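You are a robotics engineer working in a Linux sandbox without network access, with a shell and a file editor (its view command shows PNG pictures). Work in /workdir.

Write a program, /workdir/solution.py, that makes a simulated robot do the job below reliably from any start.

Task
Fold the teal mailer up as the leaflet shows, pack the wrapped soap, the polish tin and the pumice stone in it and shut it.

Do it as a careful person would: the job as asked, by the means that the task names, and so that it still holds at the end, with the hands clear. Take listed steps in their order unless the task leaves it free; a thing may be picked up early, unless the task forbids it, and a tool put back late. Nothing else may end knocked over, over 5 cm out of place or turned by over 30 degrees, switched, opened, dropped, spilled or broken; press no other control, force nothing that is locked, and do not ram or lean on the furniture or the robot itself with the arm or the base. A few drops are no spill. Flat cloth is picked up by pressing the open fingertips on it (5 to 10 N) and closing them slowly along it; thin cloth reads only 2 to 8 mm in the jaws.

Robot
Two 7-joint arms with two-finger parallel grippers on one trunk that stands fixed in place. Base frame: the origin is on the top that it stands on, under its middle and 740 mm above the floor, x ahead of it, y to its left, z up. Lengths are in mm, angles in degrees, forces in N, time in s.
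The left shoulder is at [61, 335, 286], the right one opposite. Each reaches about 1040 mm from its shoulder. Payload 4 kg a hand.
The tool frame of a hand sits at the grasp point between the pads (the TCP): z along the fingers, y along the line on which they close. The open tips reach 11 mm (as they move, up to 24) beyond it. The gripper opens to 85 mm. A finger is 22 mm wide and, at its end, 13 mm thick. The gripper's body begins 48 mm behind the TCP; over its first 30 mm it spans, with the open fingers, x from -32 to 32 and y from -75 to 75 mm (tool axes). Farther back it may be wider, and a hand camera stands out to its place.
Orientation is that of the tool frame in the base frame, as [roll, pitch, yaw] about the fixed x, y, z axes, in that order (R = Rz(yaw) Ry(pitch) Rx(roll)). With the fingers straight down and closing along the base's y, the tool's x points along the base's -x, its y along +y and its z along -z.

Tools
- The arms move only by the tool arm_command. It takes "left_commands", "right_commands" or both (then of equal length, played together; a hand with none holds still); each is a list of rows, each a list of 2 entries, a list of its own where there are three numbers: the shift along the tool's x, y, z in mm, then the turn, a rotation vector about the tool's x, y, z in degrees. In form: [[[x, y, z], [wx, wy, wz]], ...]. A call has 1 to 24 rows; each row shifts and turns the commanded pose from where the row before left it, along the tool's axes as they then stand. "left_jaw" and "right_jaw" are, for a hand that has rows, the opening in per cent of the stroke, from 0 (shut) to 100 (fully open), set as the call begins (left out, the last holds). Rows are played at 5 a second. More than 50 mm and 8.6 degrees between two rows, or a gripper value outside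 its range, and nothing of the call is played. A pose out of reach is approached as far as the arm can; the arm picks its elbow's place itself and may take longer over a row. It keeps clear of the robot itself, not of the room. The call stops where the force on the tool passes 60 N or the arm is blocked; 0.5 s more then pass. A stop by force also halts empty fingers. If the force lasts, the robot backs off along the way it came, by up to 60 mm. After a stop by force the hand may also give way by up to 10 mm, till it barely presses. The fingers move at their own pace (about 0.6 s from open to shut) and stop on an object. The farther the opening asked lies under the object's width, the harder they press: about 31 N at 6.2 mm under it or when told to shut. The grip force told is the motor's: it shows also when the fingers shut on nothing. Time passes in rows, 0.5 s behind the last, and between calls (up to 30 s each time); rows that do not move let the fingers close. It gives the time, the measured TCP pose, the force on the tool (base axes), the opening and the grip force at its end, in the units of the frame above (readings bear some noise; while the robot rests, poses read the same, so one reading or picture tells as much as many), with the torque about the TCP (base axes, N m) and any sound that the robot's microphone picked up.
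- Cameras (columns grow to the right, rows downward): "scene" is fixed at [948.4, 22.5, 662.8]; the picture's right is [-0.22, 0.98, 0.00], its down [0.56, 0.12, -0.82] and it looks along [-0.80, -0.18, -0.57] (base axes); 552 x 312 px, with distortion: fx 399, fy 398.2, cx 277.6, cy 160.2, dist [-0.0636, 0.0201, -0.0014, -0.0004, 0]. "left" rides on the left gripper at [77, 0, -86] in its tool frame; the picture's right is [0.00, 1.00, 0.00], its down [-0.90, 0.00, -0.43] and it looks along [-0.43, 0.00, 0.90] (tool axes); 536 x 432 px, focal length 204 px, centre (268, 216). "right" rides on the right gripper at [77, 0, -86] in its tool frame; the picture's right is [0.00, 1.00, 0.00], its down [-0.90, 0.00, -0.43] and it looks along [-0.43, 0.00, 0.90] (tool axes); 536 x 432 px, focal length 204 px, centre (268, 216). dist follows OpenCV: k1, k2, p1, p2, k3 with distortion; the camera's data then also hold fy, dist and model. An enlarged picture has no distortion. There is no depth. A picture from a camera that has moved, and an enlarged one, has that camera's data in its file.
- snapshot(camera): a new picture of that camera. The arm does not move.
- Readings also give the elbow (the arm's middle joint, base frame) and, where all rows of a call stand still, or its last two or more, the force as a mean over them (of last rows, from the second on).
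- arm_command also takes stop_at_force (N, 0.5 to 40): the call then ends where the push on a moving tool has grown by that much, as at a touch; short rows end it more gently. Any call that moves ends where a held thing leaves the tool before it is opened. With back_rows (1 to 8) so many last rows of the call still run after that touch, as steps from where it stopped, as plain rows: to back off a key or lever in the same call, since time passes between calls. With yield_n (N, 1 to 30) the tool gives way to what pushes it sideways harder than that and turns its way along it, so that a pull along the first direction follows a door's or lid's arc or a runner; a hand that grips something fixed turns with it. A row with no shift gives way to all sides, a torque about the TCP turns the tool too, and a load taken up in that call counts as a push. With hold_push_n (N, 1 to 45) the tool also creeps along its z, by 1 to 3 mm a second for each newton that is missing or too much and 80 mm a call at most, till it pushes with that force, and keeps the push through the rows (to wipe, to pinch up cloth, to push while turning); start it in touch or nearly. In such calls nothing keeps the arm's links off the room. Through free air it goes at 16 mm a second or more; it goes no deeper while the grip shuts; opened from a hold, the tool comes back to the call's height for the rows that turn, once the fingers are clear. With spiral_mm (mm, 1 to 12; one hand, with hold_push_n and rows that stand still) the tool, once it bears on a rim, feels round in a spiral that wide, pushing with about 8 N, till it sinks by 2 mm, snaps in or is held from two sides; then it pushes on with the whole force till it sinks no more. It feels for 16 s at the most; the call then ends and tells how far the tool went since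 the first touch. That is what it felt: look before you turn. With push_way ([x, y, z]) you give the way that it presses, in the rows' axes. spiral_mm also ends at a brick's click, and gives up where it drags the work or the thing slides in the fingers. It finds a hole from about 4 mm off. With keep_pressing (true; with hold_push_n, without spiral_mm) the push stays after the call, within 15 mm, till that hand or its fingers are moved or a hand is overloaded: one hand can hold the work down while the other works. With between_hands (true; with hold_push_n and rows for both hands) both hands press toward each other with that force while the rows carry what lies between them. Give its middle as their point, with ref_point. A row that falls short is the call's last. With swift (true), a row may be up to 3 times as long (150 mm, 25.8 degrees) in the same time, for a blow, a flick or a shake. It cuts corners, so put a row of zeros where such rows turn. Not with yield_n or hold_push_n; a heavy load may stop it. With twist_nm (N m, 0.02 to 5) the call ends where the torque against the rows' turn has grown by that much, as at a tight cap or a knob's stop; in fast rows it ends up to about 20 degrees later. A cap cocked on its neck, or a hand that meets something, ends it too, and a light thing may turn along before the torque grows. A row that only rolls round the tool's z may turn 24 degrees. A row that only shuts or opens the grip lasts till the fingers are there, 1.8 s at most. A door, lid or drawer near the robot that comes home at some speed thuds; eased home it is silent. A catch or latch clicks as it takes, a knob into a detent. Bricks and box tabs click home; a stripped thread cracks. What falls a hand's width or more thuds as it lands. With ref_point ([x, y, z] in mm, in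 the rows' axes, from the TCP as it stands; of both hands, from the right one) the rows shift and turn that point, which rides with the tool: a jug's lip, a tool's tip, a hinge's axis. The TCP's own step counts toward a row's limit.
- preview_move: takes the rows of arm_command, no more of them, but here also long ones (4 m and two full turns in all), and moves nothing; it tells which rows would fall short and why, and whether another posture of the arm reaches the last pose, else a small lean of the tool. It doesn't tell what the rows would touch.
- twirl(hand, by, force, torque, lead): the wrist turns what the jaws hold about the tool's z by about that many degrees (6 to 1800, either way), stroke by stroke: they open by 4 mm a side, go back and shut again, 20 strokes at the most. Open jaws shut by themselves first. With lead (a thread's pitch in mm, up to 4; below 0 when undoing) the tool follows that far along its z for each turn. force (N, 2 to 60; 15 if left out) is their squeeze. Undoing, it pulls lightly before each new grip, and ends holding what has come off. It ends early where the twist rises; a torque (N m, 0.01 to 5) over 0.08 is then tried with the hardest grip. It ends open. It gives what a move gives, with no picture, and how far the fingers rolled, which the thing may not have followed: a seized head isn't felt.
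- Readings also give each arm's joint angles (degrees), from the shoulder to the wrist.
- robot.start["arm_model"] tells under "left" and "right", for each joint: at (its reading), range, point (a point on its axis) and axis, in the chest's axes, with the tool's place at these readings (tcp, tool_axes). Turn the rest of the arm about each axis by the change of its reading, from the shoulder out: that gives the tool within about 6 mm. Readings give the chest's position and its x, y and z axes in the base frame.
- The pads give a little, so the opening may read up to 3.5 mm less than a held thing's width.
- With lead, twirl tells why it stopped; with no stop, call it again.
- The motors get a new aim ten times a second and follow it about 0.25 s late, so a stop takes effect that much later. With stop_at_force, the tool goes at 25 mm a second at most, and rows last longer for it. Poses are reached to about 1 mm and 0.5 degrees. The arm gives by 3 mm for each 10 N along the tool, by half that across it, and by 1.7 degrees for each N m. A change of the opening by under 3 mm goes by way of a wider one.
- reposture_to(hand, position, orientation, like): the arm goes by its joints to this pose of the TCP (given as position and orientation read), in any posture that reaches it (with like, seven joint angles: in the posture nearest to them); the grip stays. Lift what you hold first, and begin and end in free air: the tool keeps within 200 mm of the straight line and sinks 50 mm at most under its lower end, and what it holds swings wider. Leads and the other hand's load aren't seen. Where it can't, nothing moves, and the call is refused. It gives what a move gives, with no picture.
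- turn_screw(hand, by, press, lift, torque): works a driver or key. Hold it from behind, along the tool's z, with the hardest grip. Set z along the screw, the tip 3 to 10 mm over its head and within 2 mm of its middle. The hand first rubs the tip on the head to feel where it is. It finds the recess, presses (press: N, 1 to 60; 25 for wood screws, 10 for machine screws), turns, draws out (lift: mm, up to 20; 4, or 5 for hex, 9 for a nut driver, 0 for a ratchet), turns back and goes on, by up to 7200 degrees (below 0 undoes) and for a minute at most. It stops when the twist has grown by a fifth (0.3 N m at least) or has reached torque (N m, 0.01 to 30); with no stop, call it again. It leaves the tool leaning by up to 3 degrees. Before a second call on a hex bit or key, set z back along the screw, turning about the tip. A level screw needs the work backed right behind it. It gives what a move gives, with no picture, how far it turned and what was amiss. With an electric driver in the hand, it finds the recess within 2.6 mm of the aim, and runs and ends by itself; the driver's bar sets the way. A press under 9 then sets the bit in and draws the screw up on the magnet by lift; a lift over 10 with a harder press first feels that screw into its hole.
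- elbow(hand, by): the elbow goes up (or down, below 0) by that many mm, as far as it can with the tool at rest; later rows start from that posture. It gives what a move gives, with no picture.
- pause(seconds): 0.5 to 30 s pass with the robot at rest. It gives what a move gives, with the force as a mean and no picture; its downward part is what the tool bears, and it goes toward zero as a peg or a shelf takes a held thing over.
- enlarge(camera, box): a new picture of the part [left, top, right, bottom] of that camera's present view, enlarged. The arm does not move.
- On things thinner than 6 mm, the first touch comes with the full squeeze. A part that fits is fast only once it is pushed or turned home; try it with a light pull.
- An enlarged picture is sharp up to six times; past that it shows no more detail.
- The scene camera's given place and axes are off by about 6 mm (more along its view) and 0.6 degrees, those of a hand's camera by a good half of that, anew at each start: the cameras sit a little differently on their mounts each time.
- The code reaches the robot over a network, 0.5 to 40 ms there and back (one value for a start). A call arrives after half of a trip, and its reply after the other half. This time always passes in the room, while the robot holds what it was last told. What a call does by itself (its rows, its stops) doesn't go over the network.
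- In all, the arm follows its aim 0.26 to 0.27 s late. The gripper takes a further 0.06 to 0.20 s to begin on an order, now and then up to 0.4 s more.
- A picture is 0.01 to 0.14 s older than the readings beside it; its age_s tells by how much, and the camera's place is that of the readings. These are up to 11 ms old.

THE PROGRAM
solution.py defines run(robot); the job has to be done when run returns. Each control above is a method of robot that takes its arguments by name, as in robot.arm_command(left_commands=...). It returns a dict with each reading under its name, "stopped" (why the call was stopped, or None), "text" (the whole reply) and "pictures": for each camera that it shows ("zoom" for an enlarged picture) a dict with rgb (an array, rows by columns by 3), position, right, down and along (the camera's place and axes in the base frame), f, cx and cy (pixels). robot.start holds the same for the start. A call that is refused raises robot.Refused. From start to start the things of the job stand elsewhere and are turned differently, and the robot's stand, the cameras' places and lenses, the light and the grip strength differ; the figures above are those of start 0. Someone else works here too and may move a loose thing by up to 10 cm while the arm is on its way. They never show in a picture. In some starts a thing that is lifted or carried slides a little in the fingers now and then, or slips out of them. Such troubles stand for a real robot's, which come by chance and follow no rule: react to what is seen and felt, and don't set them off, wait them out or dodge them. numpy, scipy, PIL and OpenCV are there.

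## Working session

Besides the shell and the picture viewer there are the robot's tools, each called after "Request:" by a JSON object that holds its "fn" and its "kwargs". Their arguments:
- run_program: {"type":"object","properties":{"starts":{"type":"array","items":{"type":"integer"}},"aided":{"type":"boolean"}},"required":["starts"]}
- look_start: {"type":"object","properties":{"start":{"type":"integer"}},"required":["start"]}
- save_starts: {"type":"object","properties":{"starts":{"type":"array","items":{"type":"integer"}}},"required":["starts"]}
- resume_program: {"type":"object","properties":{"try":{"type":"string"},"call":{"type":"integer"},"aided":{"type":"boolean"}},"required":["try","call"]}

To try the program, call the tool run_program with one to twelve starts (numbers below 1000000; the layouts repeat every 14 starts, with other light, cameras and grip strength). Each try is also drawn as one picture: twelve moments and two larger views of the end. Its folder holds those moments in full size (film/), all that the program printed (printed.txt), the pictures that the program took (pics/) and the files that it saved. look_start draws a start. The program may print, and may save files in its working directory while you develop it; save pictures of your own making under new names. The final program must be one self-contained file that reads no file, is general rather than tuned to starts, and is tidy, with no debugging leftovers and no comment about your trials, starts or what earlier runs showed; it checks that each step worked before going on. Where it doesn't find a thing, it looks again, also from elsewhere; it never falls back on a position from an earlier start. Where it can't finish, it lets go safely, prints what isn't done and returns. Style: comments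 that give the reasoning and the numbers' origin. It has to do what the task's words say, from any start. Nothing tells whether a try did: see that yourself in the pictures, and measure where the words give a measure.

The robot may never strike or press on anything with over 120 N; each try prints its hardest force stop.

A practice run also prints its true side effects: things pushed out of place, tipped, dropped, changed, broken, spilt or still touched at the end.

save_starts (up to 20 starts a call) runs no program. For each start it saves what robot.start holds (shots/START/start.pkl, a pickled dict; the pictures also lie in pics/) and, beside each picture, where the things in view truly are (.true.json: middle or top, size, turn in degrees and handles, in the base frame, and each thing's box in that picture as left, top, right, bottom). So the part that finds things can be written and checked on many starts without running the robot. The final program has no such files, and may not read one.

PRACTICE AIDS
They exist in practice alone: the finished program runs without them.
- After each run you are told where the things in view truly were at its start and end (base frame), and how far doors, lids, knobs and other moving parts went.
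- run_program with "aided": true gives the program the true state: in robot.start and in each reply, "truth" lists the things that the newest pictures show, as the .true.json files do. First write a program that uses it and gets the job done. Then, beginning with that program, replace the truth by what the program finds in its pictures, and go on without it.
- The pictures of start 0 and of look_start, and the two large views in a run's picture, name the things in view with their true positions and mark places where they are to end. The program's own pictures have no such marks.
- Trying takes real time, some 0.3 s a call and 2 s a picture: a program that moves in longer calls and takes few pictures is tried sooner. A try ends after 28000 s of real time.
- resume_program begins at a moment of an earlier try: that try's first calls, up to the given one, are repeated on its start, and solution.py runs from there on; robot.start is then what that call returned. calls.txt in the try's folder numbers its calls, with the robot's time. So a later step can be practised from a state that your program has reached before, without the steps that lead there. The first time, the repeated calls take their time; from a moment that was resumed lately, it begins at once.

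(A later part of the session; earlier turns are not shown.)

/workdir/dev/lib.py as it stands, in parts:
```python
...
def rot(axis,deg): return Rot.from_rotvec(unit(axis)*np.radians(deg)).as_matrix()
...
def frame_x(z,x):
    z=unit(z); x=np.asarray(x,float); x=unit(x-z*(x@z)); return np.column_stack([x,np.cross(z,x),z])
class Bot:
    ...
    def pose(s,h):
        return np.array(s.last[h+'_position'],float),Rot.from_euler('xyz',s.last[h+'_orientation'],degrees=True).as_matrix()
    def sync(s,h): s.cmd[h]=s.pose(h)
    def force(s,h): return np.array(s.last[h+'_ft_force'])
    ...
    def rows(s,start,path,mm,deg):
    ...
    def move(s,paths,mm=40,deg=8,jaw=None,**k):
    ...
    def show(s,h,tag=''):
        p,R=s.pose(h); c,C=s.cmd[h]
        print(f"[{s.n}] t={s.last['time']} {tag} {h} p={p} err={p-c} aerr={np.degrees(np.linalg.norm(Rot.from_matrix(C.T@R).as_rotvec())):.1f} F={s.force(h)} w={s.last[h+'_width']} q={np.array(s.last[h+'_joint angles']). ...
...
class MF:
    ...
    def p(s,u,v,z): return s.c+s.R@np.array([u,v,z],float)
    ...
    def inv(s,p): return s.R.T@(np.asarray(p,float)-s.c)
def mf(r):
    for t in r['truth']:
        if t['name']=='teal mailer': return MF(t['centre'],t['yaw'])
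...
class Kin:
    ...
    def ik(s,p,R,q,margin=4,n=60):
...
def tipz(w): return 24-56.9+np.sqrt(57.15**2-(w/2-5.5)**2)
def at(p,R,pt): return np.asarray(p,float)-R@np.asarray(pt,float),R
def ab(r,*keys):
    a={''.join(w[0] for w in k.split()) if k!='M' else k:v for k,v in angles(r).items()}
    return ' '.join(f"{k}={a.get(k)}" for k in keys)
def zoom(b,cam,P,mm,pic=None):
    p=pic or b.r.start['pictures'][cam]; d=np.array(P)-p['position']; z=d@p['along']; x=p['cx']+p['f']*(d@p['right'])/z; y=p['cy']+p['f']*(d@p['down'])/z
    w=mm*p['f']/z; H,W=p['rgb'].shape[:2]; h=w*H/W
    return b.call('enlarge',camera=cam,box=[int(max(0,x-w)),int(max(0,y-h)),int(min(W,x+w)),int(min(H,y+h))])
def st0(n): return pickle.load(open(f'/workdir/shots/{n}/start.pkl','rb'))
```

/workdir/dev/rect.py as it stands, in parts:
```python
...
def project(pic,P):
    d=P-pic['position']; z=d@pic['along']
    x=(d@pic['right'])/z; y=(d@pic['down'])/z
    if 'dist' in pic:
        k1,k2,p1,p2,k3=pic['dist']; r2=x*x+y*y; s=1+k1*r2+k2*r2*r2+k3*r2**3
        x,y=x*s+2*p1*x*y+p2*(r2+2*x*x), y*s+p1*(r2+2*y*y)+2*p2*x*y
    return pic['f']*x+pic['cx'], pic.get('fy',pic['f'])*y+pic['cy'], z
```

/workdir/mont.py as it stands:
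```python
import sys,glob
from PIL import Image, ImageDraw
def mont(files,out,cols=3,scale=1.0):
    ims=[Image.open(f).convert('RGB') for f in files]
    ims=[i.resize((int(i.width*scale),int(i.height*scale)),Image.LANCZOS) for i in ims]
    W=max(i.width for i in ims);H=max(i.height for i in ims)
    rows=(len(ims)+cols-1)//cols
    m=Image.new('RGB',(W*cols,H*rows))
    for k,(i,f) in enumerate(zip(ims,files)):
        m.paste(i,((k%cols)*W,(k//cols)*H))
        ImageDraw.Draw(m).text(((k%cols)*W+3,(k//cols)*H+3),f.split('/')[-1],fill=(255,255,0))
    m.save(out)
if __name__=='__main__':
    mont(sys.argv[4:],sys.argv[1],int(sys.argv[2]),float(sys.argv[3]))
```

View /workdir/start0/pics/000_scene.png

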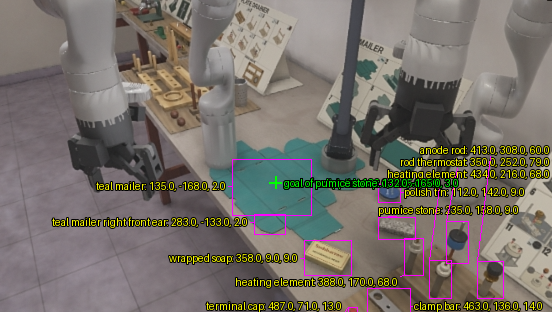

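```bash
cd /workdir; cat dev/t3.py; echo ------; cat dev/t2.py; echo -----; cat dev/t1.py; cat runs/015_start3/calls.txt; ls runs/015_start3 runs/015_start3/pics pics; cat shots/3/pics/*scene*.true.json | head -150
```

```text
def run(robot):
    b=Bot(robot); pics=[]
    D=frame_x([0,0,-1],[-1,0,0])
    def shot(c=None,w=0):
        if c is None: r=b.call('snapshot',camera='right')
        else:
            p=pics[0]; d=np.array(c)-p['position']; x=p['cx']+p['f']*(d@p['right'])/(d@p['along']); y=p['cy']+p['f']*(d@p['down'])/(d@p['along'])
            r=b.call('enlarge',camera='right',box=[int(x-w),int(y-w*.8),int(x+w),int(y+w*.8)])
        p=list(r['pictures'].values())[0]; p['pose']=b.pose('left'); pics.append(p)
    Rr=frame_x([0,np.cos(np.radians(25.5)),-np.sin(np.radians(25.5))],[0,0,-1])
    b.rep('right',[550,-130,330],Rr,like=[-9,34,0,90,-64,84,-56]); b.show('right')
    b.go('left',[550,100,210],rot([0,0,1],90)@D,jaw=100); b.show('left')
    shot(); shot([550,100,270],90)
    b.jaw('left',0,6); shot([550,100,270],90)
    r=b.go('left',[550,0,280]); b.show('left')
    shot([550,0,280],45)
    b.jaw('left',30,6); shot([550,0,280],45)
    r=b.go('left',[550,0,280],D,jaw=0); b.show('left')
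    shot([550,0,280],45)
    for k in range(8):
        r=b.go('left',[550,-15*k,280],D); b.show('left')
        if np.linalg.norm(b.pose('left')[0]-b.cmd['left'][0])>5: print(r['text']); print(list(r)); break
    shot()
    pickle.dump(pics,open('pics.pkl','wb'))
------
def run(robot):
    b=Bot(robot); M=mf(robot.start)
    def tool(lean,out): return M.R@rot([1,0,0],lean)@rot([0,1,0],out)@frame_x([0,0,-1],[0,-1,0])
    R=tool(-5,0); pt=np.array([0,0,16.])
    def tip(): p,R=b.pose('left'); return M.inv(p+R@pt)
    def go(path,**k):
        r=b.move({'left':[at(M.p(*p),R,pt) for p in path]},**k); print(b.n,'tip',tip(),'F',M.R.T@b.force('left'),b.last['left_width'],b.last['left_grasp_force'],ab(r,'M','bw','rbe','l')); return r
    go([(100.5,88,44)],mm=10)
    go([(100.5,88,44)]*4,jaw={'left':3})
    for t in (15,30,45,60,75):
        c,s=np.cos(np.radians(t)),np.sin(np.radians(t)); a,h=88-56.5,42.5
        R=tool(-5+t,0)
        go([(100.5,56.5+a*c-h*s,1.5+a*s+h*c)],mm=3,deg=3)
        if t in(30,45,75): r=zoom(b,'scene',M.p(0,200,50),200,st0(3)['pictures']['scene']); print(angles(r))
-----
def run(robot):
    b=Bot(robot)
    D=frame_x([0,0,-1],[-1,0,0])
    R=rot([0,1,0],25.5)@D
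    r=b.go('right',[330,-64,330],R); b.show('right')
    print(r['text']); print(r.keys(), r['pictures'].keys()); print(angles(r))
    r=b.call('snapshot',camera='right'); print(r.keys()); print(r['text']); 
    print(json.dumps(r['truth']))
    pics=[r['pictures']['right']]
    for box in ([100,20,436,291],[130,20,270,133],[266,20,406,133],[100,110,270,247],[266,110,436,247],[100,190,270,327],[266,190,436,327]):
        r=b.call('enlarge',camera='right',box=box); pics.append(r['pictures']['zoom']); print(json.dumps([t for t in r['truth'] if 'mailer' in t['name']]))
    pickle.dump(pics,open('pics.pkl','wb'))
1 2.2 s arm_command
2 4.3 s arm_command
3 7.8 s arm_command
4 9.3 s arm_command
5 10.7 s arm_command
6 13.2 s arm_command
7 14.8 s arm_command
8 16.5 s arm_command
9 18.4 s arm_command
10 23.8 s arm_command
11 25.5 s arm_command
12 28.1 s arm_command
13 29.4 s arm_command
14 30.8 s arm_command
15 35.7 s arm_command
16 39.2 s arm_command
17 43.6 s arm_command
18 47.9 s arm_command
19 53.1 s arm_command
20 58.2 s arm_command
21 63.5 s arm_command
22 64.7 s arm_command
23 70.0 s arm_command
24 71.2 s arm_command
25 91.7 s pause
26 92.8 s arm_command
27 102.2 s reposture_to
28 103.5 s arm_command
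29 105.2 s arm_command
30 107.3 s arm_command
31 109.1 s arm_command
32 110.8 s arm_command
33 110.8 s enlarge
34 112.6 s arm_command
35 112.6 s enlarge
36 114.4 s arm_command
37 116.1 s arm_command
38 116.1 s enlarge
pics:
all_scene.png
m.png
rect.png

runs/015_start3:
calls.txt
film
film.png
pics
printed.txt
solution.py

runs/015_start3/pics:
049_zoom.json
049_zoom.png
051_zoom.json
051_zoom.png
055_zoom.json
055_zoom.png
{"time_s": 0.0, "things": [{"name": "teal mailer", "centre": [266.0, -64.0, 2.0], "size": [206.0, 113.0, 3.0], "yaw": 79.0, "tilt": 0, "foot_top_z": [0.0, 3.0], "box": [219, 178, 273, 212]}, {"name": "wrapped soap", "centre": [292.0, 239.0, 9.0], "size": [88.0, 50.0, 18.0], "yaw": -12.0, "tilt": 0, "foot_top_z": [0.0, 18.0], "box": [327, 162, 345, 189]}, {"name": "teal mailer inside", "top": [263.0, -63.0, 3.0], "size": [162.0, 86.0], "yaw": 79.0}, {"name": "polish tin", "centre": [206.0, 323.0, 9.0], "size": [54.0, 54.0, 18.0], "yaw": -16.0, "tilt": 0, "foot_top_z": [0.0, 18.0], "box": [343, 138, 358, 154]}, {"name": "pumice stone", "centre": [157.0, 201.0, 9.0], "size": [80.0, 36.0, 18.0], "yaw": 19.0, "tilt": 0, "foot_top_z": [0.0, 18.0], "box": [303, 132, 324, 154]}, {"name": "teal mailer right front ear", "centre": [375.0, 42.0, 2.0], "handles": [[375.0, 62.0, 2.0]], "moves": "turns", "axis": [0.98, -0.19, 0.0], "pivot": [372.0, 17.0, 2.0], "now": -0.0, "shut_open": [90.0, 0.0], "box": [281, 206, 297, 224]}, {"name": "teal mailer front wall", "centre": [352.0, -81.0, 2.0], "moves": "turns", "axis": [-0.19, -0.98, 0.0], "pivot": [322.0, -75.0, 2.0], "now": -0.0, "shut_open": [90.0, 0.0], "box": [221, 207, 283, 231]}, {"name": "teal mailer right outer wall", "centre": [292.0, 67.0, 2.0], "moves": "turns", "axis": [0.98, -0.19, 0.0], "pivot": [287.0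, 37.0, 2.0], "now": 0.0, "shut_open": [90.0, 0.0], "box": [287, 173, 300, 206]}, {"name": "teal mailer right wall top", "centre": [299.0, 100.0, 2.0], "moves": "turns", "axis": [0.98, -0.19, 0.0], "pivot": [298.0, 97.0, 2.0], "now": 0.0, "shut_open": [90.0, 0.0], "box": [296, 174, 301, 204]}, {"name": "teal mailer right inner wall", "centre": [306.0, 133.0, 2.0], "handles": [[310.0, 155.0, 2.0]], "moves": "turns", "axis": [0.98, -0.19, 0.0], "pivot": [300.0, 104.0, 2.0], "now": 0.0, "shut_open": [90.0, 0.0], "box": [298, 173, 319, 204]}, {"name": "teal mailer right back ear", "centre": [207.0, 75.0, 2.0], "handles": [[214.0, 93.0, 2.0]], "moves": "turns", "axis": [0.98, -0.19, 0.0], "pivot": [200.0, 51.0, 2.0], "now": 0.0, "shut_open": [90.0, 0.0]}, {"name": "teal mailer back wall", "centre": [181.0, -47.0, 2.0], "moves": "turns", "axis": [0.19, 0.98, 0.0], "pivot": [211.0, -53.0, 2.0], "now": -0.0, "shut_open": [90.0, 0.0], "box": [219, 160, 258, 180]}, {"name": "teal mailer left front ear", "centre": [326.0, -203.0, 2.0], "handles": [[319.0, -222.0, 2.0]], "moves": "turns", "axis": [-0.98, 0.19, 0.0], "pivot": [333.0, -179.0, 2.0], "now": -0.0, "shut_open": [90.0, 0.0], "box": [206, 213, 222, 230]}, {"name": "terminal cap", "centre": [295.0, 395.0, 13.0], "size": [13.0, 13.0, 17.0], "yaw": 90.0, "tilt": 0, "foot_top_z": [4.0, 21.0]}, {"name": "teal mailer left outer wall", "centre": [240.0, -196.0, 2.0], "moves": "turns", "axis": [-0.98, 0.19, 0.0], "pivot": [246.0, -166.0, 2.0], "now": -0.0, "shut_open": [90.0, 0.0], "box": [201, 180, 220, 215]}, {"name": "terminal cap", "centre": [295.0, 450.0, 13.0], "size": [13.0, 13.0, 17.0], "yaw": 90.0, "tilt": 0, "foot_top_z": [4.0, 21.0]}]}
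```

Request:
{"fn": "look_start", "kwargs": {"start": 3}}

```text
time: 0.0
left_position: [422.5, 342.4, 330.1]
left_orientation: [180.0, 0.1, 180.0]
left_ft_force: [-0.4, 0.5, 0.6]
left_moment: [-0.03, 0.02, 0.01]
left_width: 85.1
left_grasp_force: 0.0
left_joint angles: [-58.3, 33.1, -92.2, 92.6, 33.1, 88.9, 145.0]
left_elbow: [167.0, 525.2, 640.7]
right_position: [376.2, 0.1, 260.6]
right_orientation: [-180.0, 0.0, -180.0]
right_ft_force: [0.3, -0.2, -0.1]
right_moment: [0.0, 0.02, -0.03]
right_width: 85.3
right_grasp_force: 0.0
right_joint angles: [44.3, 22.5, -2.6, 86.9, 1.0, 70.6, 133.0]
right_elbow: [176.9, -219.6, 673.6]
chest position: [-0.1, -0.2, 285.7]
chest axes: [[1.0, -0.0002, 0.0], [0.0002, 1.0, 0.0], [0.0, 0.0, 1.0]]
pictures: runs/016_start3/pics/000_scene.png, runs/016_start3/pics/000_right.png, runs/016_start3/pics/000_left.png
```

View /workdir/pics/all_scene.png

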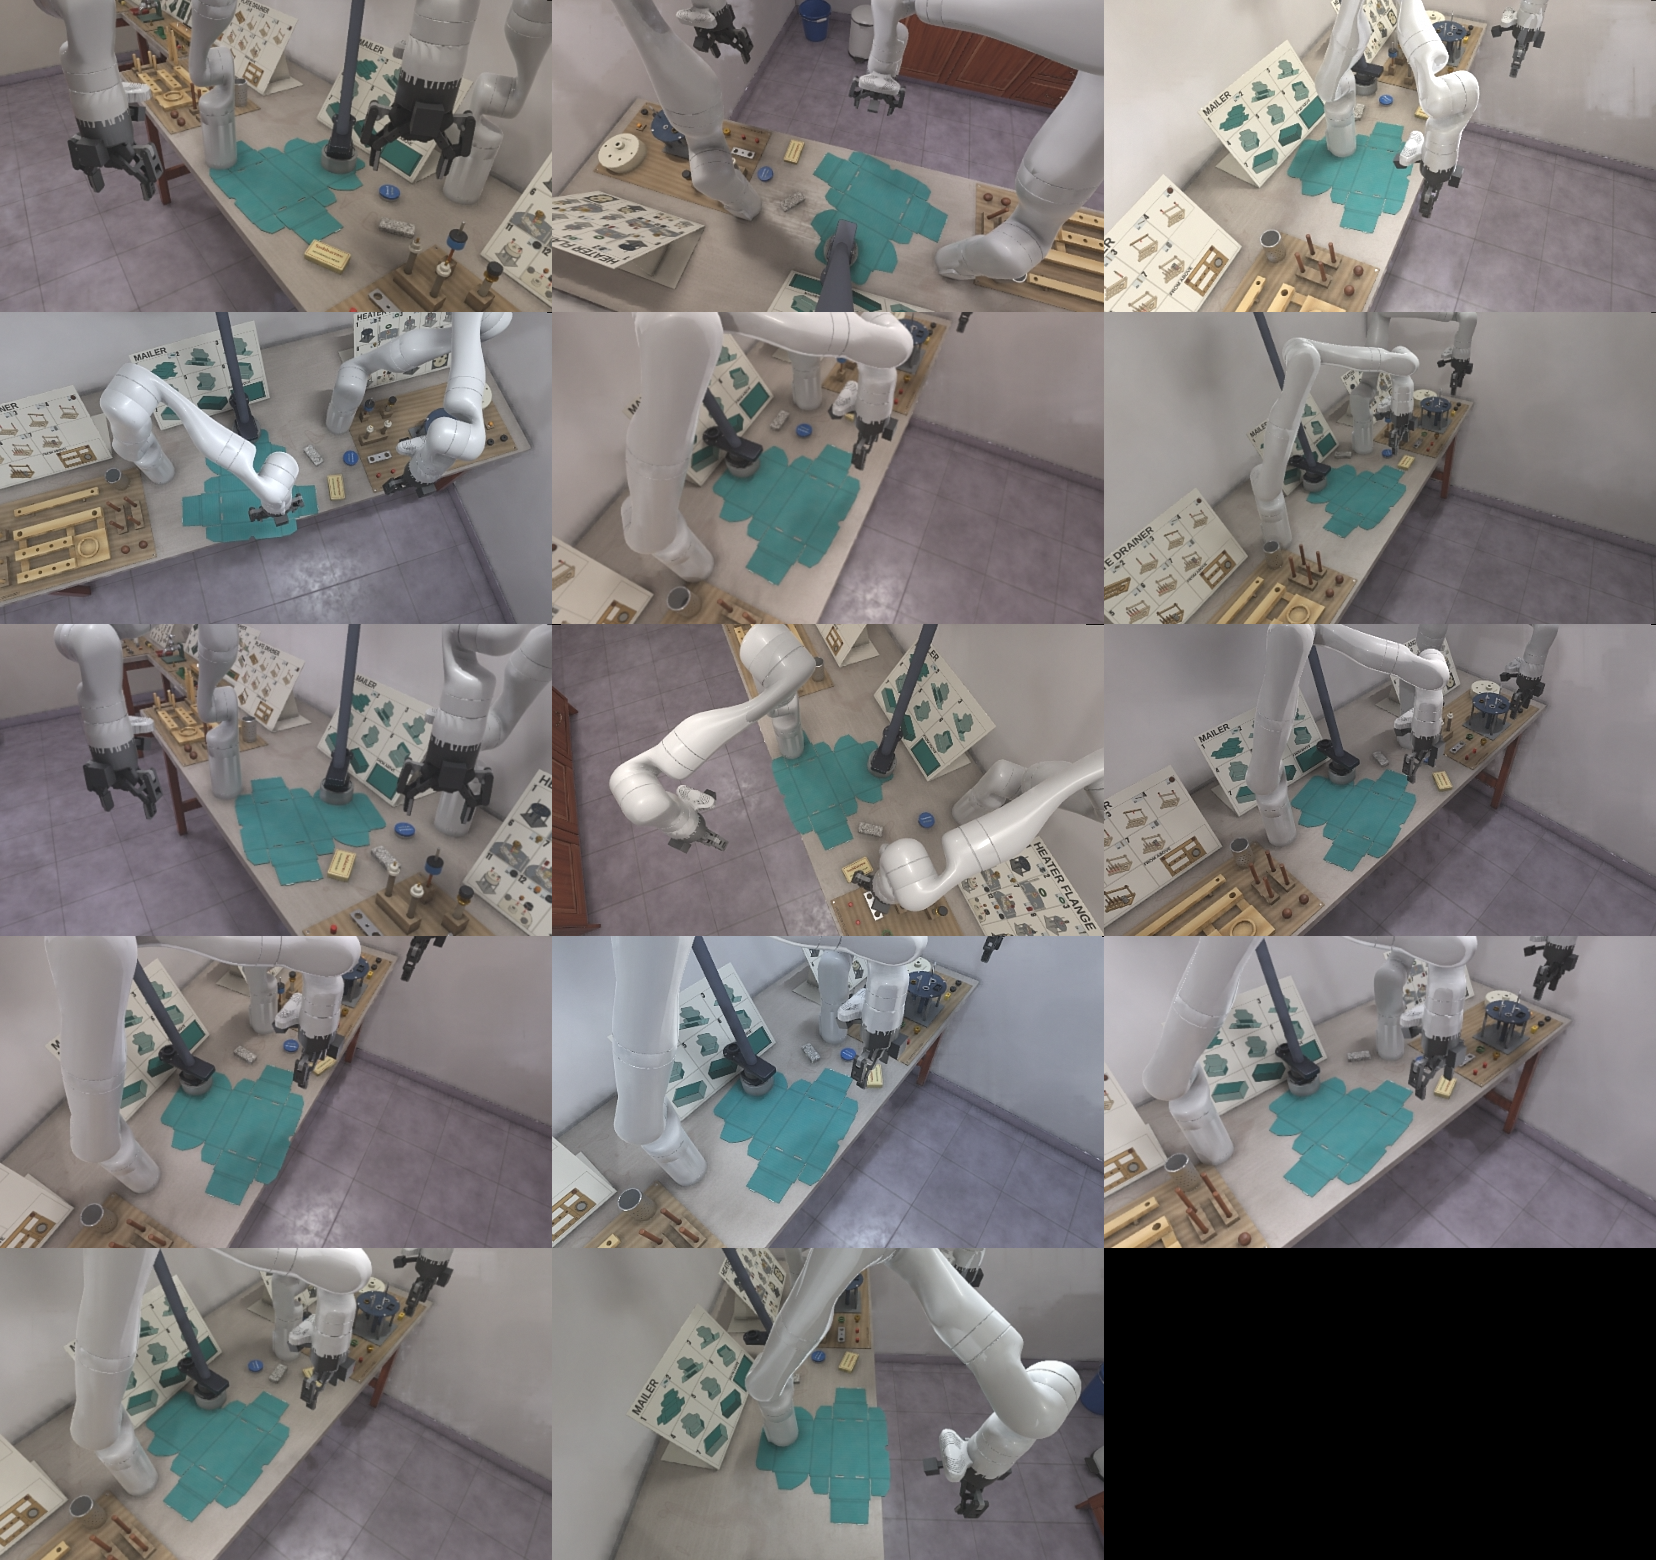

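View /workdir/runs/015_start3/pics/055_zoom.png

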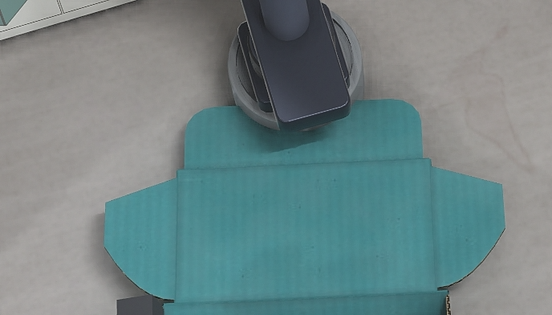

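```bash
cd /workdir; cat runs/015_start3/printed.txt | cut -c1-600; python3 mont.py pics/m.png 3 1 runs/015_start3/pics/0*_zoom.png
```

```text
1 tip [102.6  87.3  43.7] F [ 0.9  0.8 -0.6] 29.9 0.1 M=([266.0, -63.0, 2.0], 79.0, 0) bw=0.0 rbe=91.4 l=None
2 tip [101.1  87.2  44. ] F [-2.2  0.2  0.6] 3.2 19.8 M=([266.0, -63.0, 2.0], 79.0, 0) bw=0.0 rbe=88.6 l=None
3 tip [101.1  75.8  49.9] F [-0.6  2.8 -3.2] 3.2 20.1 M=([266.0, -62.0, 2.0], 79.0, 0) bw=13.2 rbe=89.6 l=None
4 tip [102.6  65.5  52.9] F [ 1.4  5.4 -4.3] 3.2 19.7 M=([268.0, -62.0, 2.0], 77.0, 0) bw=19.1 rbe=90.3 l=None
{'M': ([268.0, -62.0, 2.0], 77.0, 0), 'right back ear': 90.3, 'left outer wall': 0.4, 'left back ear': 0.0, 'left wall top': -0.0, 'right outer wall': 0.0, 'left front ear': 0.3, 'back wall': 19.1, 'right wall top': -0.0, 'right lid wing': -0.0, 'front wall': 0.0, 'left inner wall': -0.0}
6 tip [103.6  52.5  54. ] F [ 1.9  7.  -0.6] 3.6 20.4 M=([271.0, -63.0, 2.0], 76.0, 0) bw=27.5 rbe=90.5 l=None
{'M': ([271.0, -63.0, 2.0], 76.0, 0), 'right back ear': 90.5, 'left outer wall': 0.4, 'right outer wall': 0.0, 'left back ear': 0.0, 'left wall top': -0.0, 'left front ear': 0.3, 'right wall top': -0.0, 'back wall': 27.5, 'right lid wing': -0.0, 'front wall': 0.0, 'left inner wall': -0.0}
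8 tip [102.8  39.1  53.5] F [4.9 6.8 8.1] 4.0 20.2 M=([271.0, -63.0, 2.0], 76.0, 0) bw=41.5 rbe=90.9 l=None
9 tip [102.7  26.6  50.2] F [ 5.2  8.8 18.7] 3.7 20.4 M=([271.0, -63.0, 2.0], 76.0, 0) bw=55.5 rbe=89.6 l=None
{'M': ([271.0, -63.0, 2.0], 76.0, 0), 'right back ear': 89.6, 'left outer wall': 0.4, 'right outer wall': 0.0, 'left back ear': 0.0, 'right wall top': -0.0, 'left wall top': -0.0, 'back wall': 55.5, 'left front ear': 0.3, 'right inner wall': -0.0, 'right front ear': -0.0, 'front wall': -0.0}
```

View /workdir/pics/m.png

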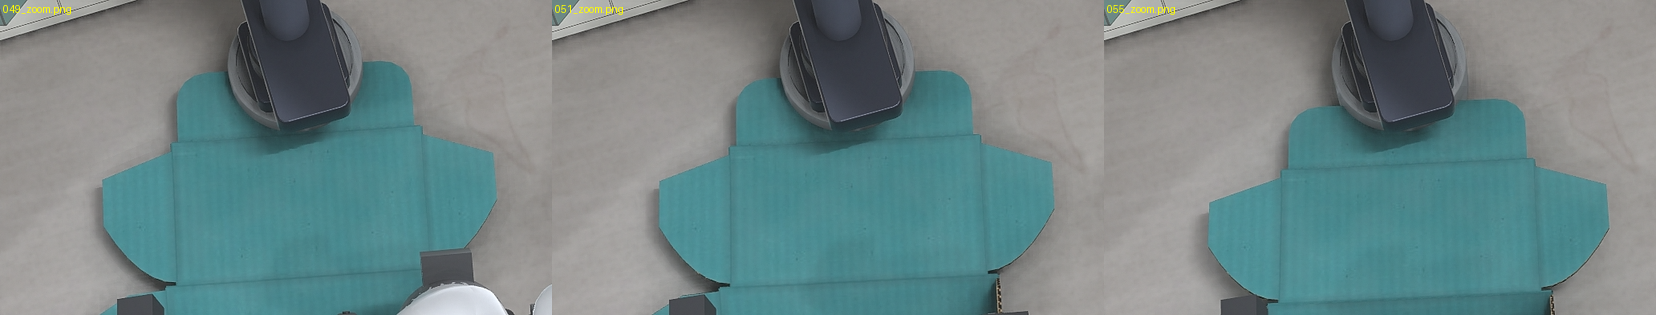

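```bash
cd /workdir; cat > dev/t4.py <<'E'
def run(robot):
    b=Bot(robot); M=mf(robot.start); P=st0(3)['pictures']['scene']
    def look(tag):
        for v,z in ((165,40),(235,20)):
            r=zoom(b,'scene',M.p(0,v,z),45,P); print(tag,[(t['name'][12:],t.get('now'),t.get('centre')) for t in r['truth'] if any(k in t['name'] for k in('lid','tuck','back wall'))])
    look('a')
    # pull the whole blank forward with both hands
    d=M.d(0,-25,0)
    for i in range(2):
        r=b.move({'left':[(b.cmd['left'][0]+d,b.cmd['left'][1])],'right':[(b.cmd['right'][0]+d,b.cmd['right'][1])]},mm=5)
        print(ab(r,'M','bw'),b.force('left'),b.force('right')); look('b'); zoom(b,'scene',M.p(0,200,50),200,P)
E
./mk dev/lib.py dev/t4.py
```

```text
built
```

Request:
{"fn": "resume_program", "kwargs": {"try": "runs/015_start3", "call": 37, "aided": true}}

```text
start 3: the program ran to its end; ended at 119 s after 10 calls; force stops 0; side effects: set box is still touched; set box right front ear is still touched; set box right back ear is still touched; picture: runs/017_start3/film.png
truly, at the start (base frame, mm): teal mailer middle [266.0, -64.0, 2.0], turned 79.0 degrees; wrapped soap middle [292.0, 239.0, 9.0], turned -12.0 degrees; teal mailer inside top [263.0, -63.0, 3.0], turned 79.0 degrees; polish tin middle [206.0, 323.0, 9.0], turned -16.0 degrees; pumice stone middle [157.0, 201.0, 9.0], turned 19.0 degrees; teal mailer right front ear middle [375.0, 42.0, 2.0], turned to -0.0 degrees (shut 90.0, open 0.0); teal mailer front wall middle [352.0, -81.0, 2.0], turned to -0.0 degrees (shut 90.0, open 0.0); teal mailer right outer wall middle [292.0, 67.0, 2.0], turned to 0.0 degrees (shut 90.0, open 0.0); teal mailer right wall top middle [299.0, 100.0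, 2.0], turned to 0.0 degrees (shut 90.0, open 0.0); teal mailer right inner wall middle [306.0, 133.0, 2.0], turned to 0.0 degrees (shut 90.0, open 0.0); teal mailer right back ear middle [207.0, 75.0, 2.0], turned to 0.0 degrees (shut 90.0, open 0.0); teal mailer back wall middle [181.0, -47.0, 2.0], turned to -0.0 degrees (shut 90.0, open 0.0); teal mailer left front ear middle [326.0, -203.0, 2.0], turned to -0.0 degrees (shut 90.0, open 0.0); terminal cap middle [295.0, 395.0, 13.0], turned 90.0 degrees; teal mailer left outer wall middle [240.0, -196.0, 2.0], turned to -0.0 degrees (shut 90.0, open 0.0); terminal cap middle [295.0, 450.0, 13.0], turned 90.0 degrees
truly, at the end (base frame, mm): teal mailer middle [312.0, -77.0, 2.0], turned 73.0 degrees; wrapped soap middle [292.0, 239.0, 9.0], turned -12.0 degrees; teal mailer inside top [308.0, -76.0, 3.0], turned 73.0 degrees; pumice stone middle [157.0, 201.0, 9.0], turned 19.0 degrees; teal mailer right back ear middle [294.0, 34.0, 39.0], turned to 86.5 degrees (shut 90.0, open 0.0); teal mailer left outer wall middle [273.0, -206.0, 2.0], turned to 0.5 degrees (shut 90.0, open 0.0); teal mailer right outer wall middle [351.0, 51.0, 2.0], turned to 0.0 degrees (shut 90.0, open 0.0); teal mailer left back ear middle [207.0, -176.0, 27.0], turned to 0.0 degrees (shut 90.0, open 0.0); teal mailer right wall top middle [361.0, 83.0, 2.0], turned to -0.0 degrees (shut 90.0, open 0.0); teal mailer left wall top middle [263.0, -238.0, 2.0], turned to -0.0 degrees (shut 90.0, open 0.0); teal mailer back wall middle [243.0, -56.0, 28.0], turned to 59.8 degrees (shut 90.0, open 0.0); teal mailer left front ear middle [357.0, -222.0, 2.0], turned to 1.4 degrees (shut 90.0, open 0.0); teal mailer right inner wall middle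 [370.0, 115.0, 2.0], turned to -0.0 degrees (shut 90.0, open 0.0); teal mailer right front ear middle [430.0, 17.0, -1.0], turned to -6.2 degrees (shut 90.0, open 0.0); teal mailer front wall middle [395.0, -103.0, 1.0], turned to -0.6 degrees (shut 90.0, open 0.0); teal mailer right lid wing middle [214.0, 72.0, 78.0], turned to -0.0 degrees (shut 90.0, open 0.0)
truly, parts that move: teal mailer right front ear turns from 90 (shut) to 0 (open) degrees: -0 at the start, -6.2 to -0 on the way, -6.2 at the end; teal mailer front wall turns from 90 (shut) to 0 (open) degrees: -0 at the start, -0.6 to -0 on the way, -0.6 at the end; teal mailer right outer wall turns from 90 (shut) to 0 (open) degrees: 0 at the start, 0 to 0 on the way, 0 at the end; teal mailer right wall top turns from 90 (shut) to 0 (open) degrees: 0 at the start, 0 to 0 on the way, -0 at the end; teal mailer right inner wall turns from 90 (shut) to 0 (open) degrees: 0 at the start, 0 to 0 on the way, -0 at the end; teal mailer right back ear turns from 90 (shut) to 0 (open) degrees: 0 at the start, 0 to 91.4 on the way, 86.5 at the end; teal mailer back wall turns from 90 (shut) to 0 (open) degrees: -0 at the start, -0 to 59.8 on the way, 59.8 at the end; teal mailer left front ear turns from 90 (shut) to 0 (open) degrees: -0 at the start, -0 to 1.4 on the way, 1.4 at the end
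a [('back wall', 55.5, [199.0, -45.0, 27.0])]
a [('back wall', 55.5, [199.0, -45.0, 27.0])]
M=([288.0, -70.0, 2.0], 73.0, 0) bw=58.8 [-7.6  6.1 13.1] [-6.2 -1.6 27.1]
b [('back wall', 58.8, [219.0, -49.0, 28.0])]
b [('back wall', 58.8, [219.0, -49.0, 28.0])]
M=([312.0, -77.0, 2.0], 73.0, 0) bw=59.8 [-5.4  3.2 10.7] [-7.9 -0.9 27.7]
b [('back wall', 59.8, [243.0, -56.0, 28.0])]
b [('back wall', 59.8, [243.0, -56.0, 28.0])]
```

```bash
cd /workdir; ls runs/017_start3/pics; python3 mont.py pics/m.png 2 1 $(ls runs/017_start3/pics/0*_zoom.png | sed -n '5p;8p'); cat runs/017_start3/pics/$(ls runs/017_start3/pics | grep json | tail -1)
```

```text
056_zoom.json
056_zoom.png
057_zoom.json
057_zoom.png
059_zoom.json
059_zoom.png
060_zoom.json
060_zoom.png
061_zoom.json
061_zoom.png
063_zoom.json
063_zoom.png
064_zoom.json
064_zoom.png
065_zoom.json
065_zoom.png
{"position": [618.3, -64.5, 1333.3], "right": [0.2867, 0.958, 0.0], "down": [0.9043, -0.2706, -0.3303], "along": [-0.3165, 0.0947, -0.9439], "f": 1908.9, "cx": 425.5, "cy": 271.1, "age_s": 0.064}
```

View /workdir/pics/m.png

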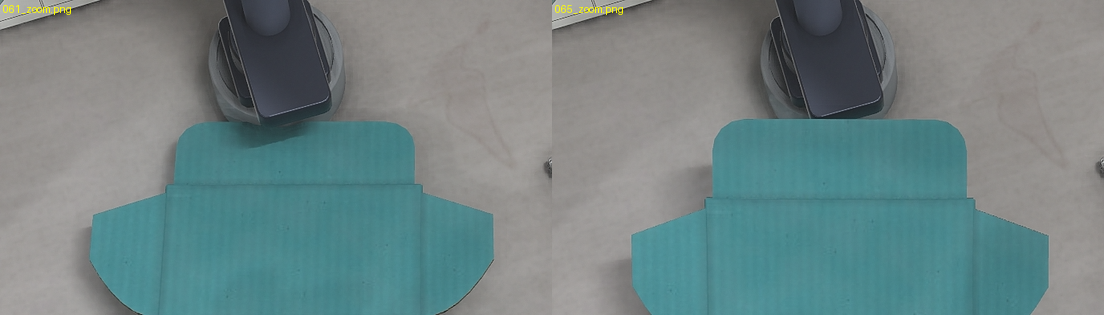

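View /workdir/runs/017_start3/film.png

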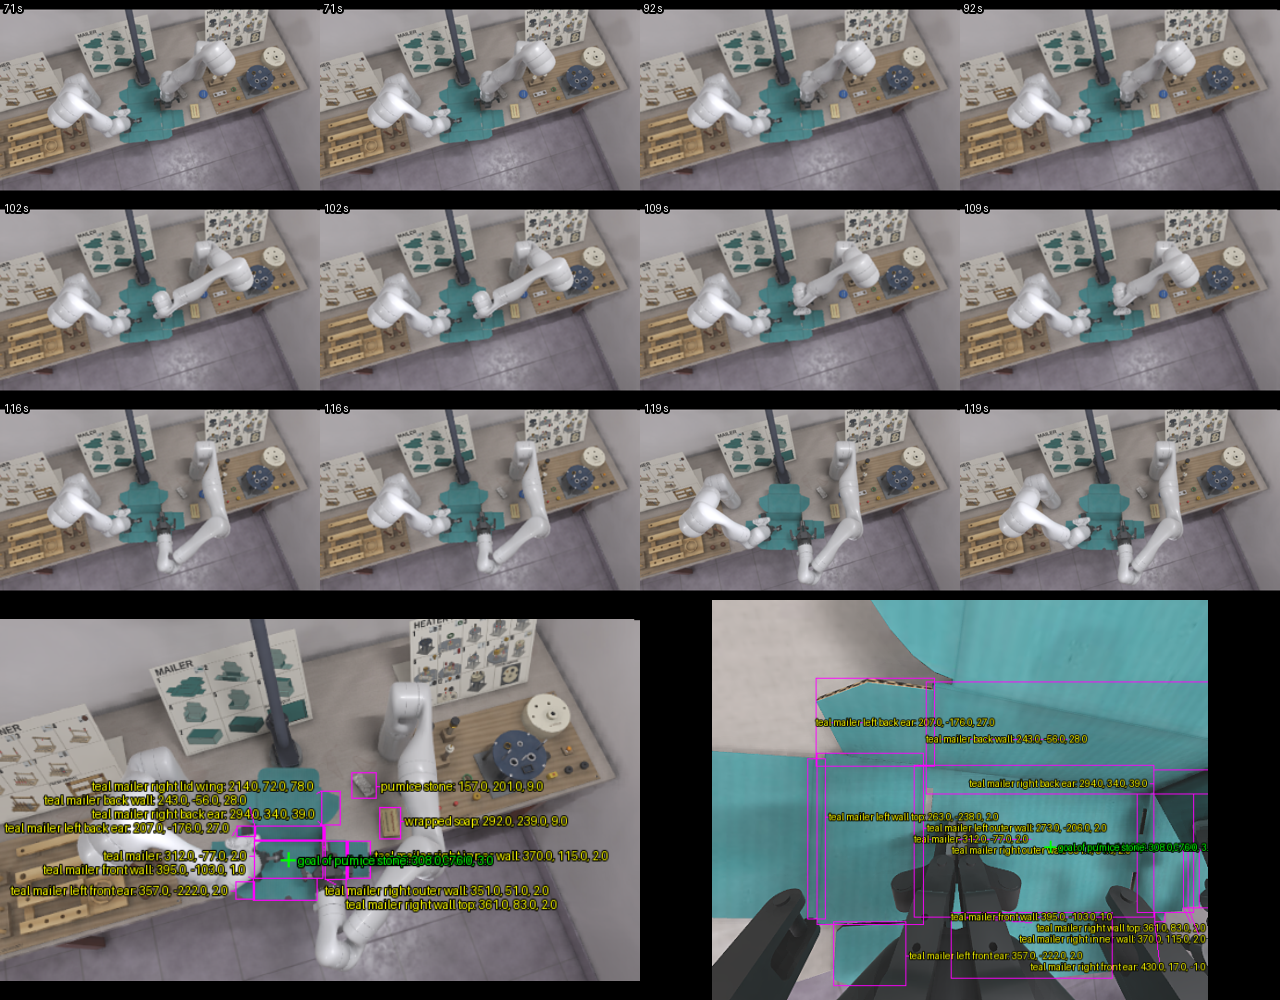

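```bash
cd /workdir; cat dev/rect.py; cat > dev/maps.py <<'E'
import pickle,json,glob,numpy as np,cv2,sys
sys.path.insert(0,'dev')
from rect import project
half=[(0,-116.5),(99.5,-116.5),(100,-114),(126,-112.5),(151,-98),(151,-59.5),(100,-59.5),(103.5,-57),(164,-57),(170.5,-53),(229,-50),(229,50),(170.5,53),(164,57),(103.5,57),(100,59.5),(151,59.5),(151,98),(126,112.5),(100,114),(92,120),(108,124),(126,141),(143,166),(143,201),(92,219),(92,226.5),(87,226.5),(87,268),(75,280.5),(0,280.5)]
OUT=np.array(half+[(-u,v) for u,v in half[::-1]])
ims=[]
for n in range(14):
    st=pickle.load(open(f'shots/{n}/start.pkl','rb')); pic=st['pictures']['scene']
    T=[]
    for f in glob.glob(f'shots/{n}/pics/*.true.json'): T+=json.load(open(f))['things']
    s=2.5; X=np.arange(520,-200,-s); Y=np.arange(560,-860,-s)
    P=np.stack(np.broadcast_arrays(X[:,None],Y[None,:],0*X[:,None]),-1).reshape(-1,3)
    q=np.asarray(project(pic,P))[:,:2].reshape(len(X),len(Y),2).astype(np.float32)
    im=cv2.remap(pic['rgb'][:,:,::-1].copy(),q[...,0],q[...,1],cv2.INTER_LINEAR)
    px=lambda p:(int((560-p[1])/s),int((520-p[0])/s))
    for t in T:
        if t['name']=='teal mailer':
            a=np.radians(t['yaw']); R=np.array([[np.cos(a),-np.sin(a)],[np.sin(a),np.cos(a)]])
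            cv2.polylines(im,[np.array([px(p) for p in OUT@R.T+t['centre'][:2]])],True,(0,0,255),1)
        elif 'mailer' not in t['name'] and 'centre' in t: cv2.circle(im,px(t['centre']),4,(0,255,255) if t['name'] in('wrapped soap','polish tin','pumice stone') else (255,0,255),-1)
    for c in((0,0),(60,330),(60,-330)): cv2.circle(im,px(c),int(49/s),(255,0,0),2)
    for x in range(0,600,100): cv2.line(im,px((x,560)),px((x,520)),(255,255,255),1)
    cv2.putText(im,str(n),(5,25),0,.8,(0,255,0),2); ims.append(im)
ims.append(0*ims[0])
cv2.imwrite('pics/maps.png',np.vstack([np.hstack(ims[i:i+3]) for i in range(0,15,3)]))
E
python3 dev/maps.py
```

```text
import numpy as np, cv2, pickle
def project(pic,P):
    d=P-pic['position']; z=d@pic['along']
    x=(d@pic['right'])/z; y=(d@pic['down'])/z
    if 'dist' in pic:
        k1,k2,p1,p2,k3=pic['dist']; r2=x*x+y*y; s=1+k1*r2+k2*r2*r2+k3*r2**3
        x,y=x*s+2*p1*x*y+p2*(r2+2*x*x), y*s+p1*(r2+2*y*y)+2*p2*x*y
    return pic['f']*x+pic['cx'], pic.get('fy',pic['f'])*y+pic['cy'], zTraceback (most recent call last):
  File "/workdir/dev/maps.py", line 13, in <module>
    q=np.asarray(project(pic,P))[:,:2].reshape(len(X),len(Y),2).astype(np.float32)
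      ~~~~~~~~~~~~~~~~~~~~~~~~~~~~~~~~~~~~~~~~^^^^^^^^^^^^^^^^^
ValueError: cannot reshape array of size 6 into shape (288,568,2)
```

View /workdir/pics/maps.png

```text
The path /workdir/pics/maps.png does not exist. Please provide a valid path.
```

```bash
cd /workdir; sed -i 's/q=np.asarray(project(pic,P))\[:,:2\]/q=np.asarray(project(pic,P)).T[:,:2]/' dev/maps.py; python3 dev/maps.py
```

```text
(no output)
```

View /workdir/pics/maps.png

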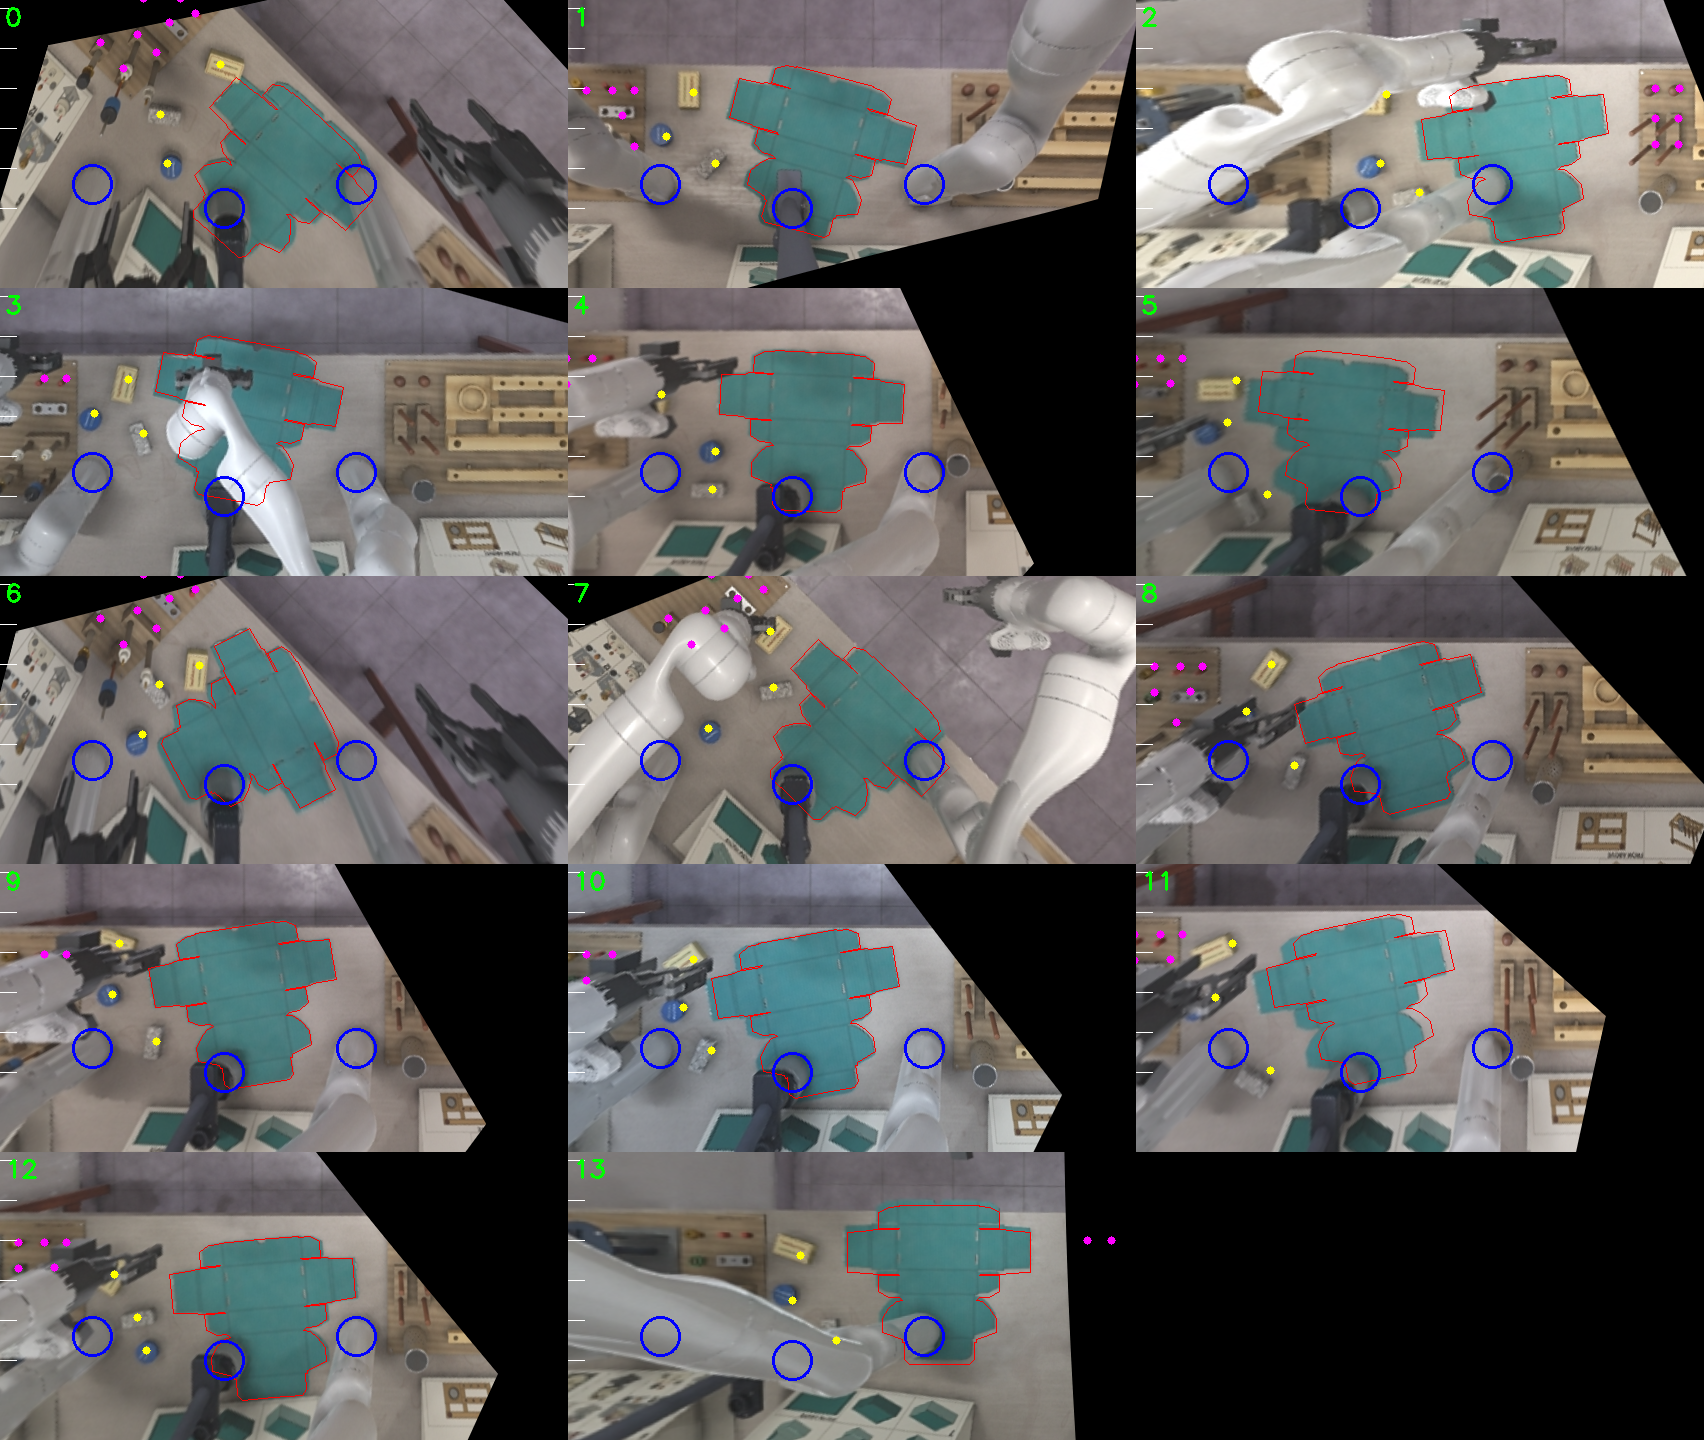

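```bash
cd /workdir
cat >> dev/lib.py <<'E'
U,V,Z=np.eye(3)
def sn(a): return np.sin(np.radians(a))
def cs(a): return np.cos(np.radians(a))
def tool(cam,fwd=0,side=0):
    "mailer-frame orientation: camera azimuth cam (0=+u, -90=front), wrist leaning to the front / to +u"
    return rot(U,fwd)@rot(V,side)@frame_x([0,0,-1],[cs(cam),sn(cam),0])
def padpt(R,toward,w):
    "tool coords of inner tip edge of the finger on the side `toward` (same frame as R)"
    return np.array([0,np.sign(R[:,1]@toward)*w/2,tipz(w)])
class Job(Bot):
    def __init__(s,robot,n):
        super().__init__(robot); s.st=st0(n); s.K={h:Kin(s.st,h) for h in('left','right')}; s.M=mf(robot.start)
    def see(s):
        try: s.M=mf(s.last) or s.M
        except Exception: pass
    def W(s,p,R,pt=(0,0,0)): return at(s.M.p(*p),s.M.R@R,pt)
    def q(s,h): return np.array(s.last[h+'_joint angles'],float)
    def here(s,h,pt=(0,0,0)):
        p,R=s.pose(h); return s.M.inv(p+R@np.array(pt,float))
    def F(s,h): return s.M.R.T@s.force(h)
    def follow(s,h,path,q=None):
        q=s.q(h) if q is None else q
        for _,(p,R) in s.rows(s.cmd[h],path,60,15):
            q=s.K[h].ik(p,R,q,margin=3,n=25)
            if q is None: return None
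        return q
    def travel(s,h,goal,jaw=None,z=200,back=60):
        "up, across with the turn that the wrist allows, down to `goal`"
        p,R=s.cmd[h]; g,G=goal; a=p.copy(); a[2]=max(z,p[2]); b=g.copy(); b[2]=max(z,g[2])
        w=Rot.from_matrix(G@R.T).as_rotvec(); opts=[[]]
        def az(R): return np.degrees(np.arctan2(R[1,0],R[0,0]))
        d=(az(G)-az(R)+180)%360-180
        for dd in(d,d-360*np.sign(d)):
            opts.append([(a+(b-a)*t,frame_x([0,0,-1],[cs(az(R)+dd*t),sn(az(R)+dd*t),0])) for t in(.25,.5,.75)])
        for o in opts:
            path=[(a,R)]+o+[(b,G),(g,G)]
            if s.follow(h,path) is not None: break
        else: raise RuntimeError('no way')
        s.move({h:path},mm=48,deg=8.4,jaw=None if jaw is None else {h:jaw})
        e=np.linalg.norm(s.pose(h)[0]-g)
        if e>3: s.show(h,'SHORT'); s.sync(h)
    def touch(s,h,d,f=4,mm=1.5):
        p,R=s.cmd[h]; r=s.move({h:[(p+d,R)]},mm=mm,stop_at_force=f); return bool(r['stopped'])
    def shift(s,h,d,**k): p,R=s.cmd[h]; return s.move({h:[(p+d,R)]},**k)
    def hold(s,h,u,v,R,w=85,press=5):
        pt=(0,0,tipz(w)); s.travel(h,s.W((u,v,20),R,pt),jaw=w/.85,z=130)
        s.move({h:[s.W((u,v,3-press),R,pt)]},mm=4); s.log(h,'hold',pt)
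    def log(s,h,tag,pt=(0,0,0),*keys):
        print(f"[{s.n}] {tag} {h[0]} at={s.here(h,pt)} F={s.F(h)} w={s.last[h+'_width']}",ab(s.last,'M',*keys))
E
cat > dev/t5.py <<'E'
def run(robot):
    b=Job(robot,3); M=b.M
    b.travel('left',(np.array([380,200,260.]),frame_x([0,0,-1],[1,0,0]))); b.show('left')
    R=tool(-90,30); b.hold('right',-40,-5,R); b.show('right')
    T=MF((300,-120),95); pt=(0,0,tipz(85))
    b.move({'right':[at(T.p(-40,-5,-2),T.R@R,pt)]},mm=6,deg=2); b.see(); b.log('right','dragged',pt); b.show('right')
    h='left'; R=tool(0,-4); pt=padpt(R,V,85)
    b.travel(h,b.W((124,117,12),R,pt),jaw=100,z=120); b.show(h)
    b.touch(h,-Z*16,3,1); b.log(h,'bench',pt)
    z=b.here(h,pt)[2]
    b.move({h:[b.W((124,117,z+.5),R,pt)]}); b.log(h,'up',pt)
    b.move({h:[b.W((124,110.5,z+.5),R,pt)]},mm=2); b.log(h,'preload',pt,'bw','rbe')
    for T in((5,10,15),(20,25,30),(37,44,51,58),(65,72,79,86),(93,100,107)):
        path=[]
        for t in T:
            R=tool(0,min(-4+.5*t,36)); r=54
            path.append(b.W((124,56.5+r*cs(t)+1.5*sn(t),1.5+r*sn(t)+(z-1)*cs(t)),R,pt))
        b.move({h:path},mm=3,deg=3); b.log(h,f't={t}',pt,'bw','rbe','l','rlw')
    print(b.F('right')); zoom(b,'scene',b.M.p(0,50,50),250,b.st['pictures']['scene'])
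E
./mk dev/lib.py dev/t5.py
```

```text
built
```

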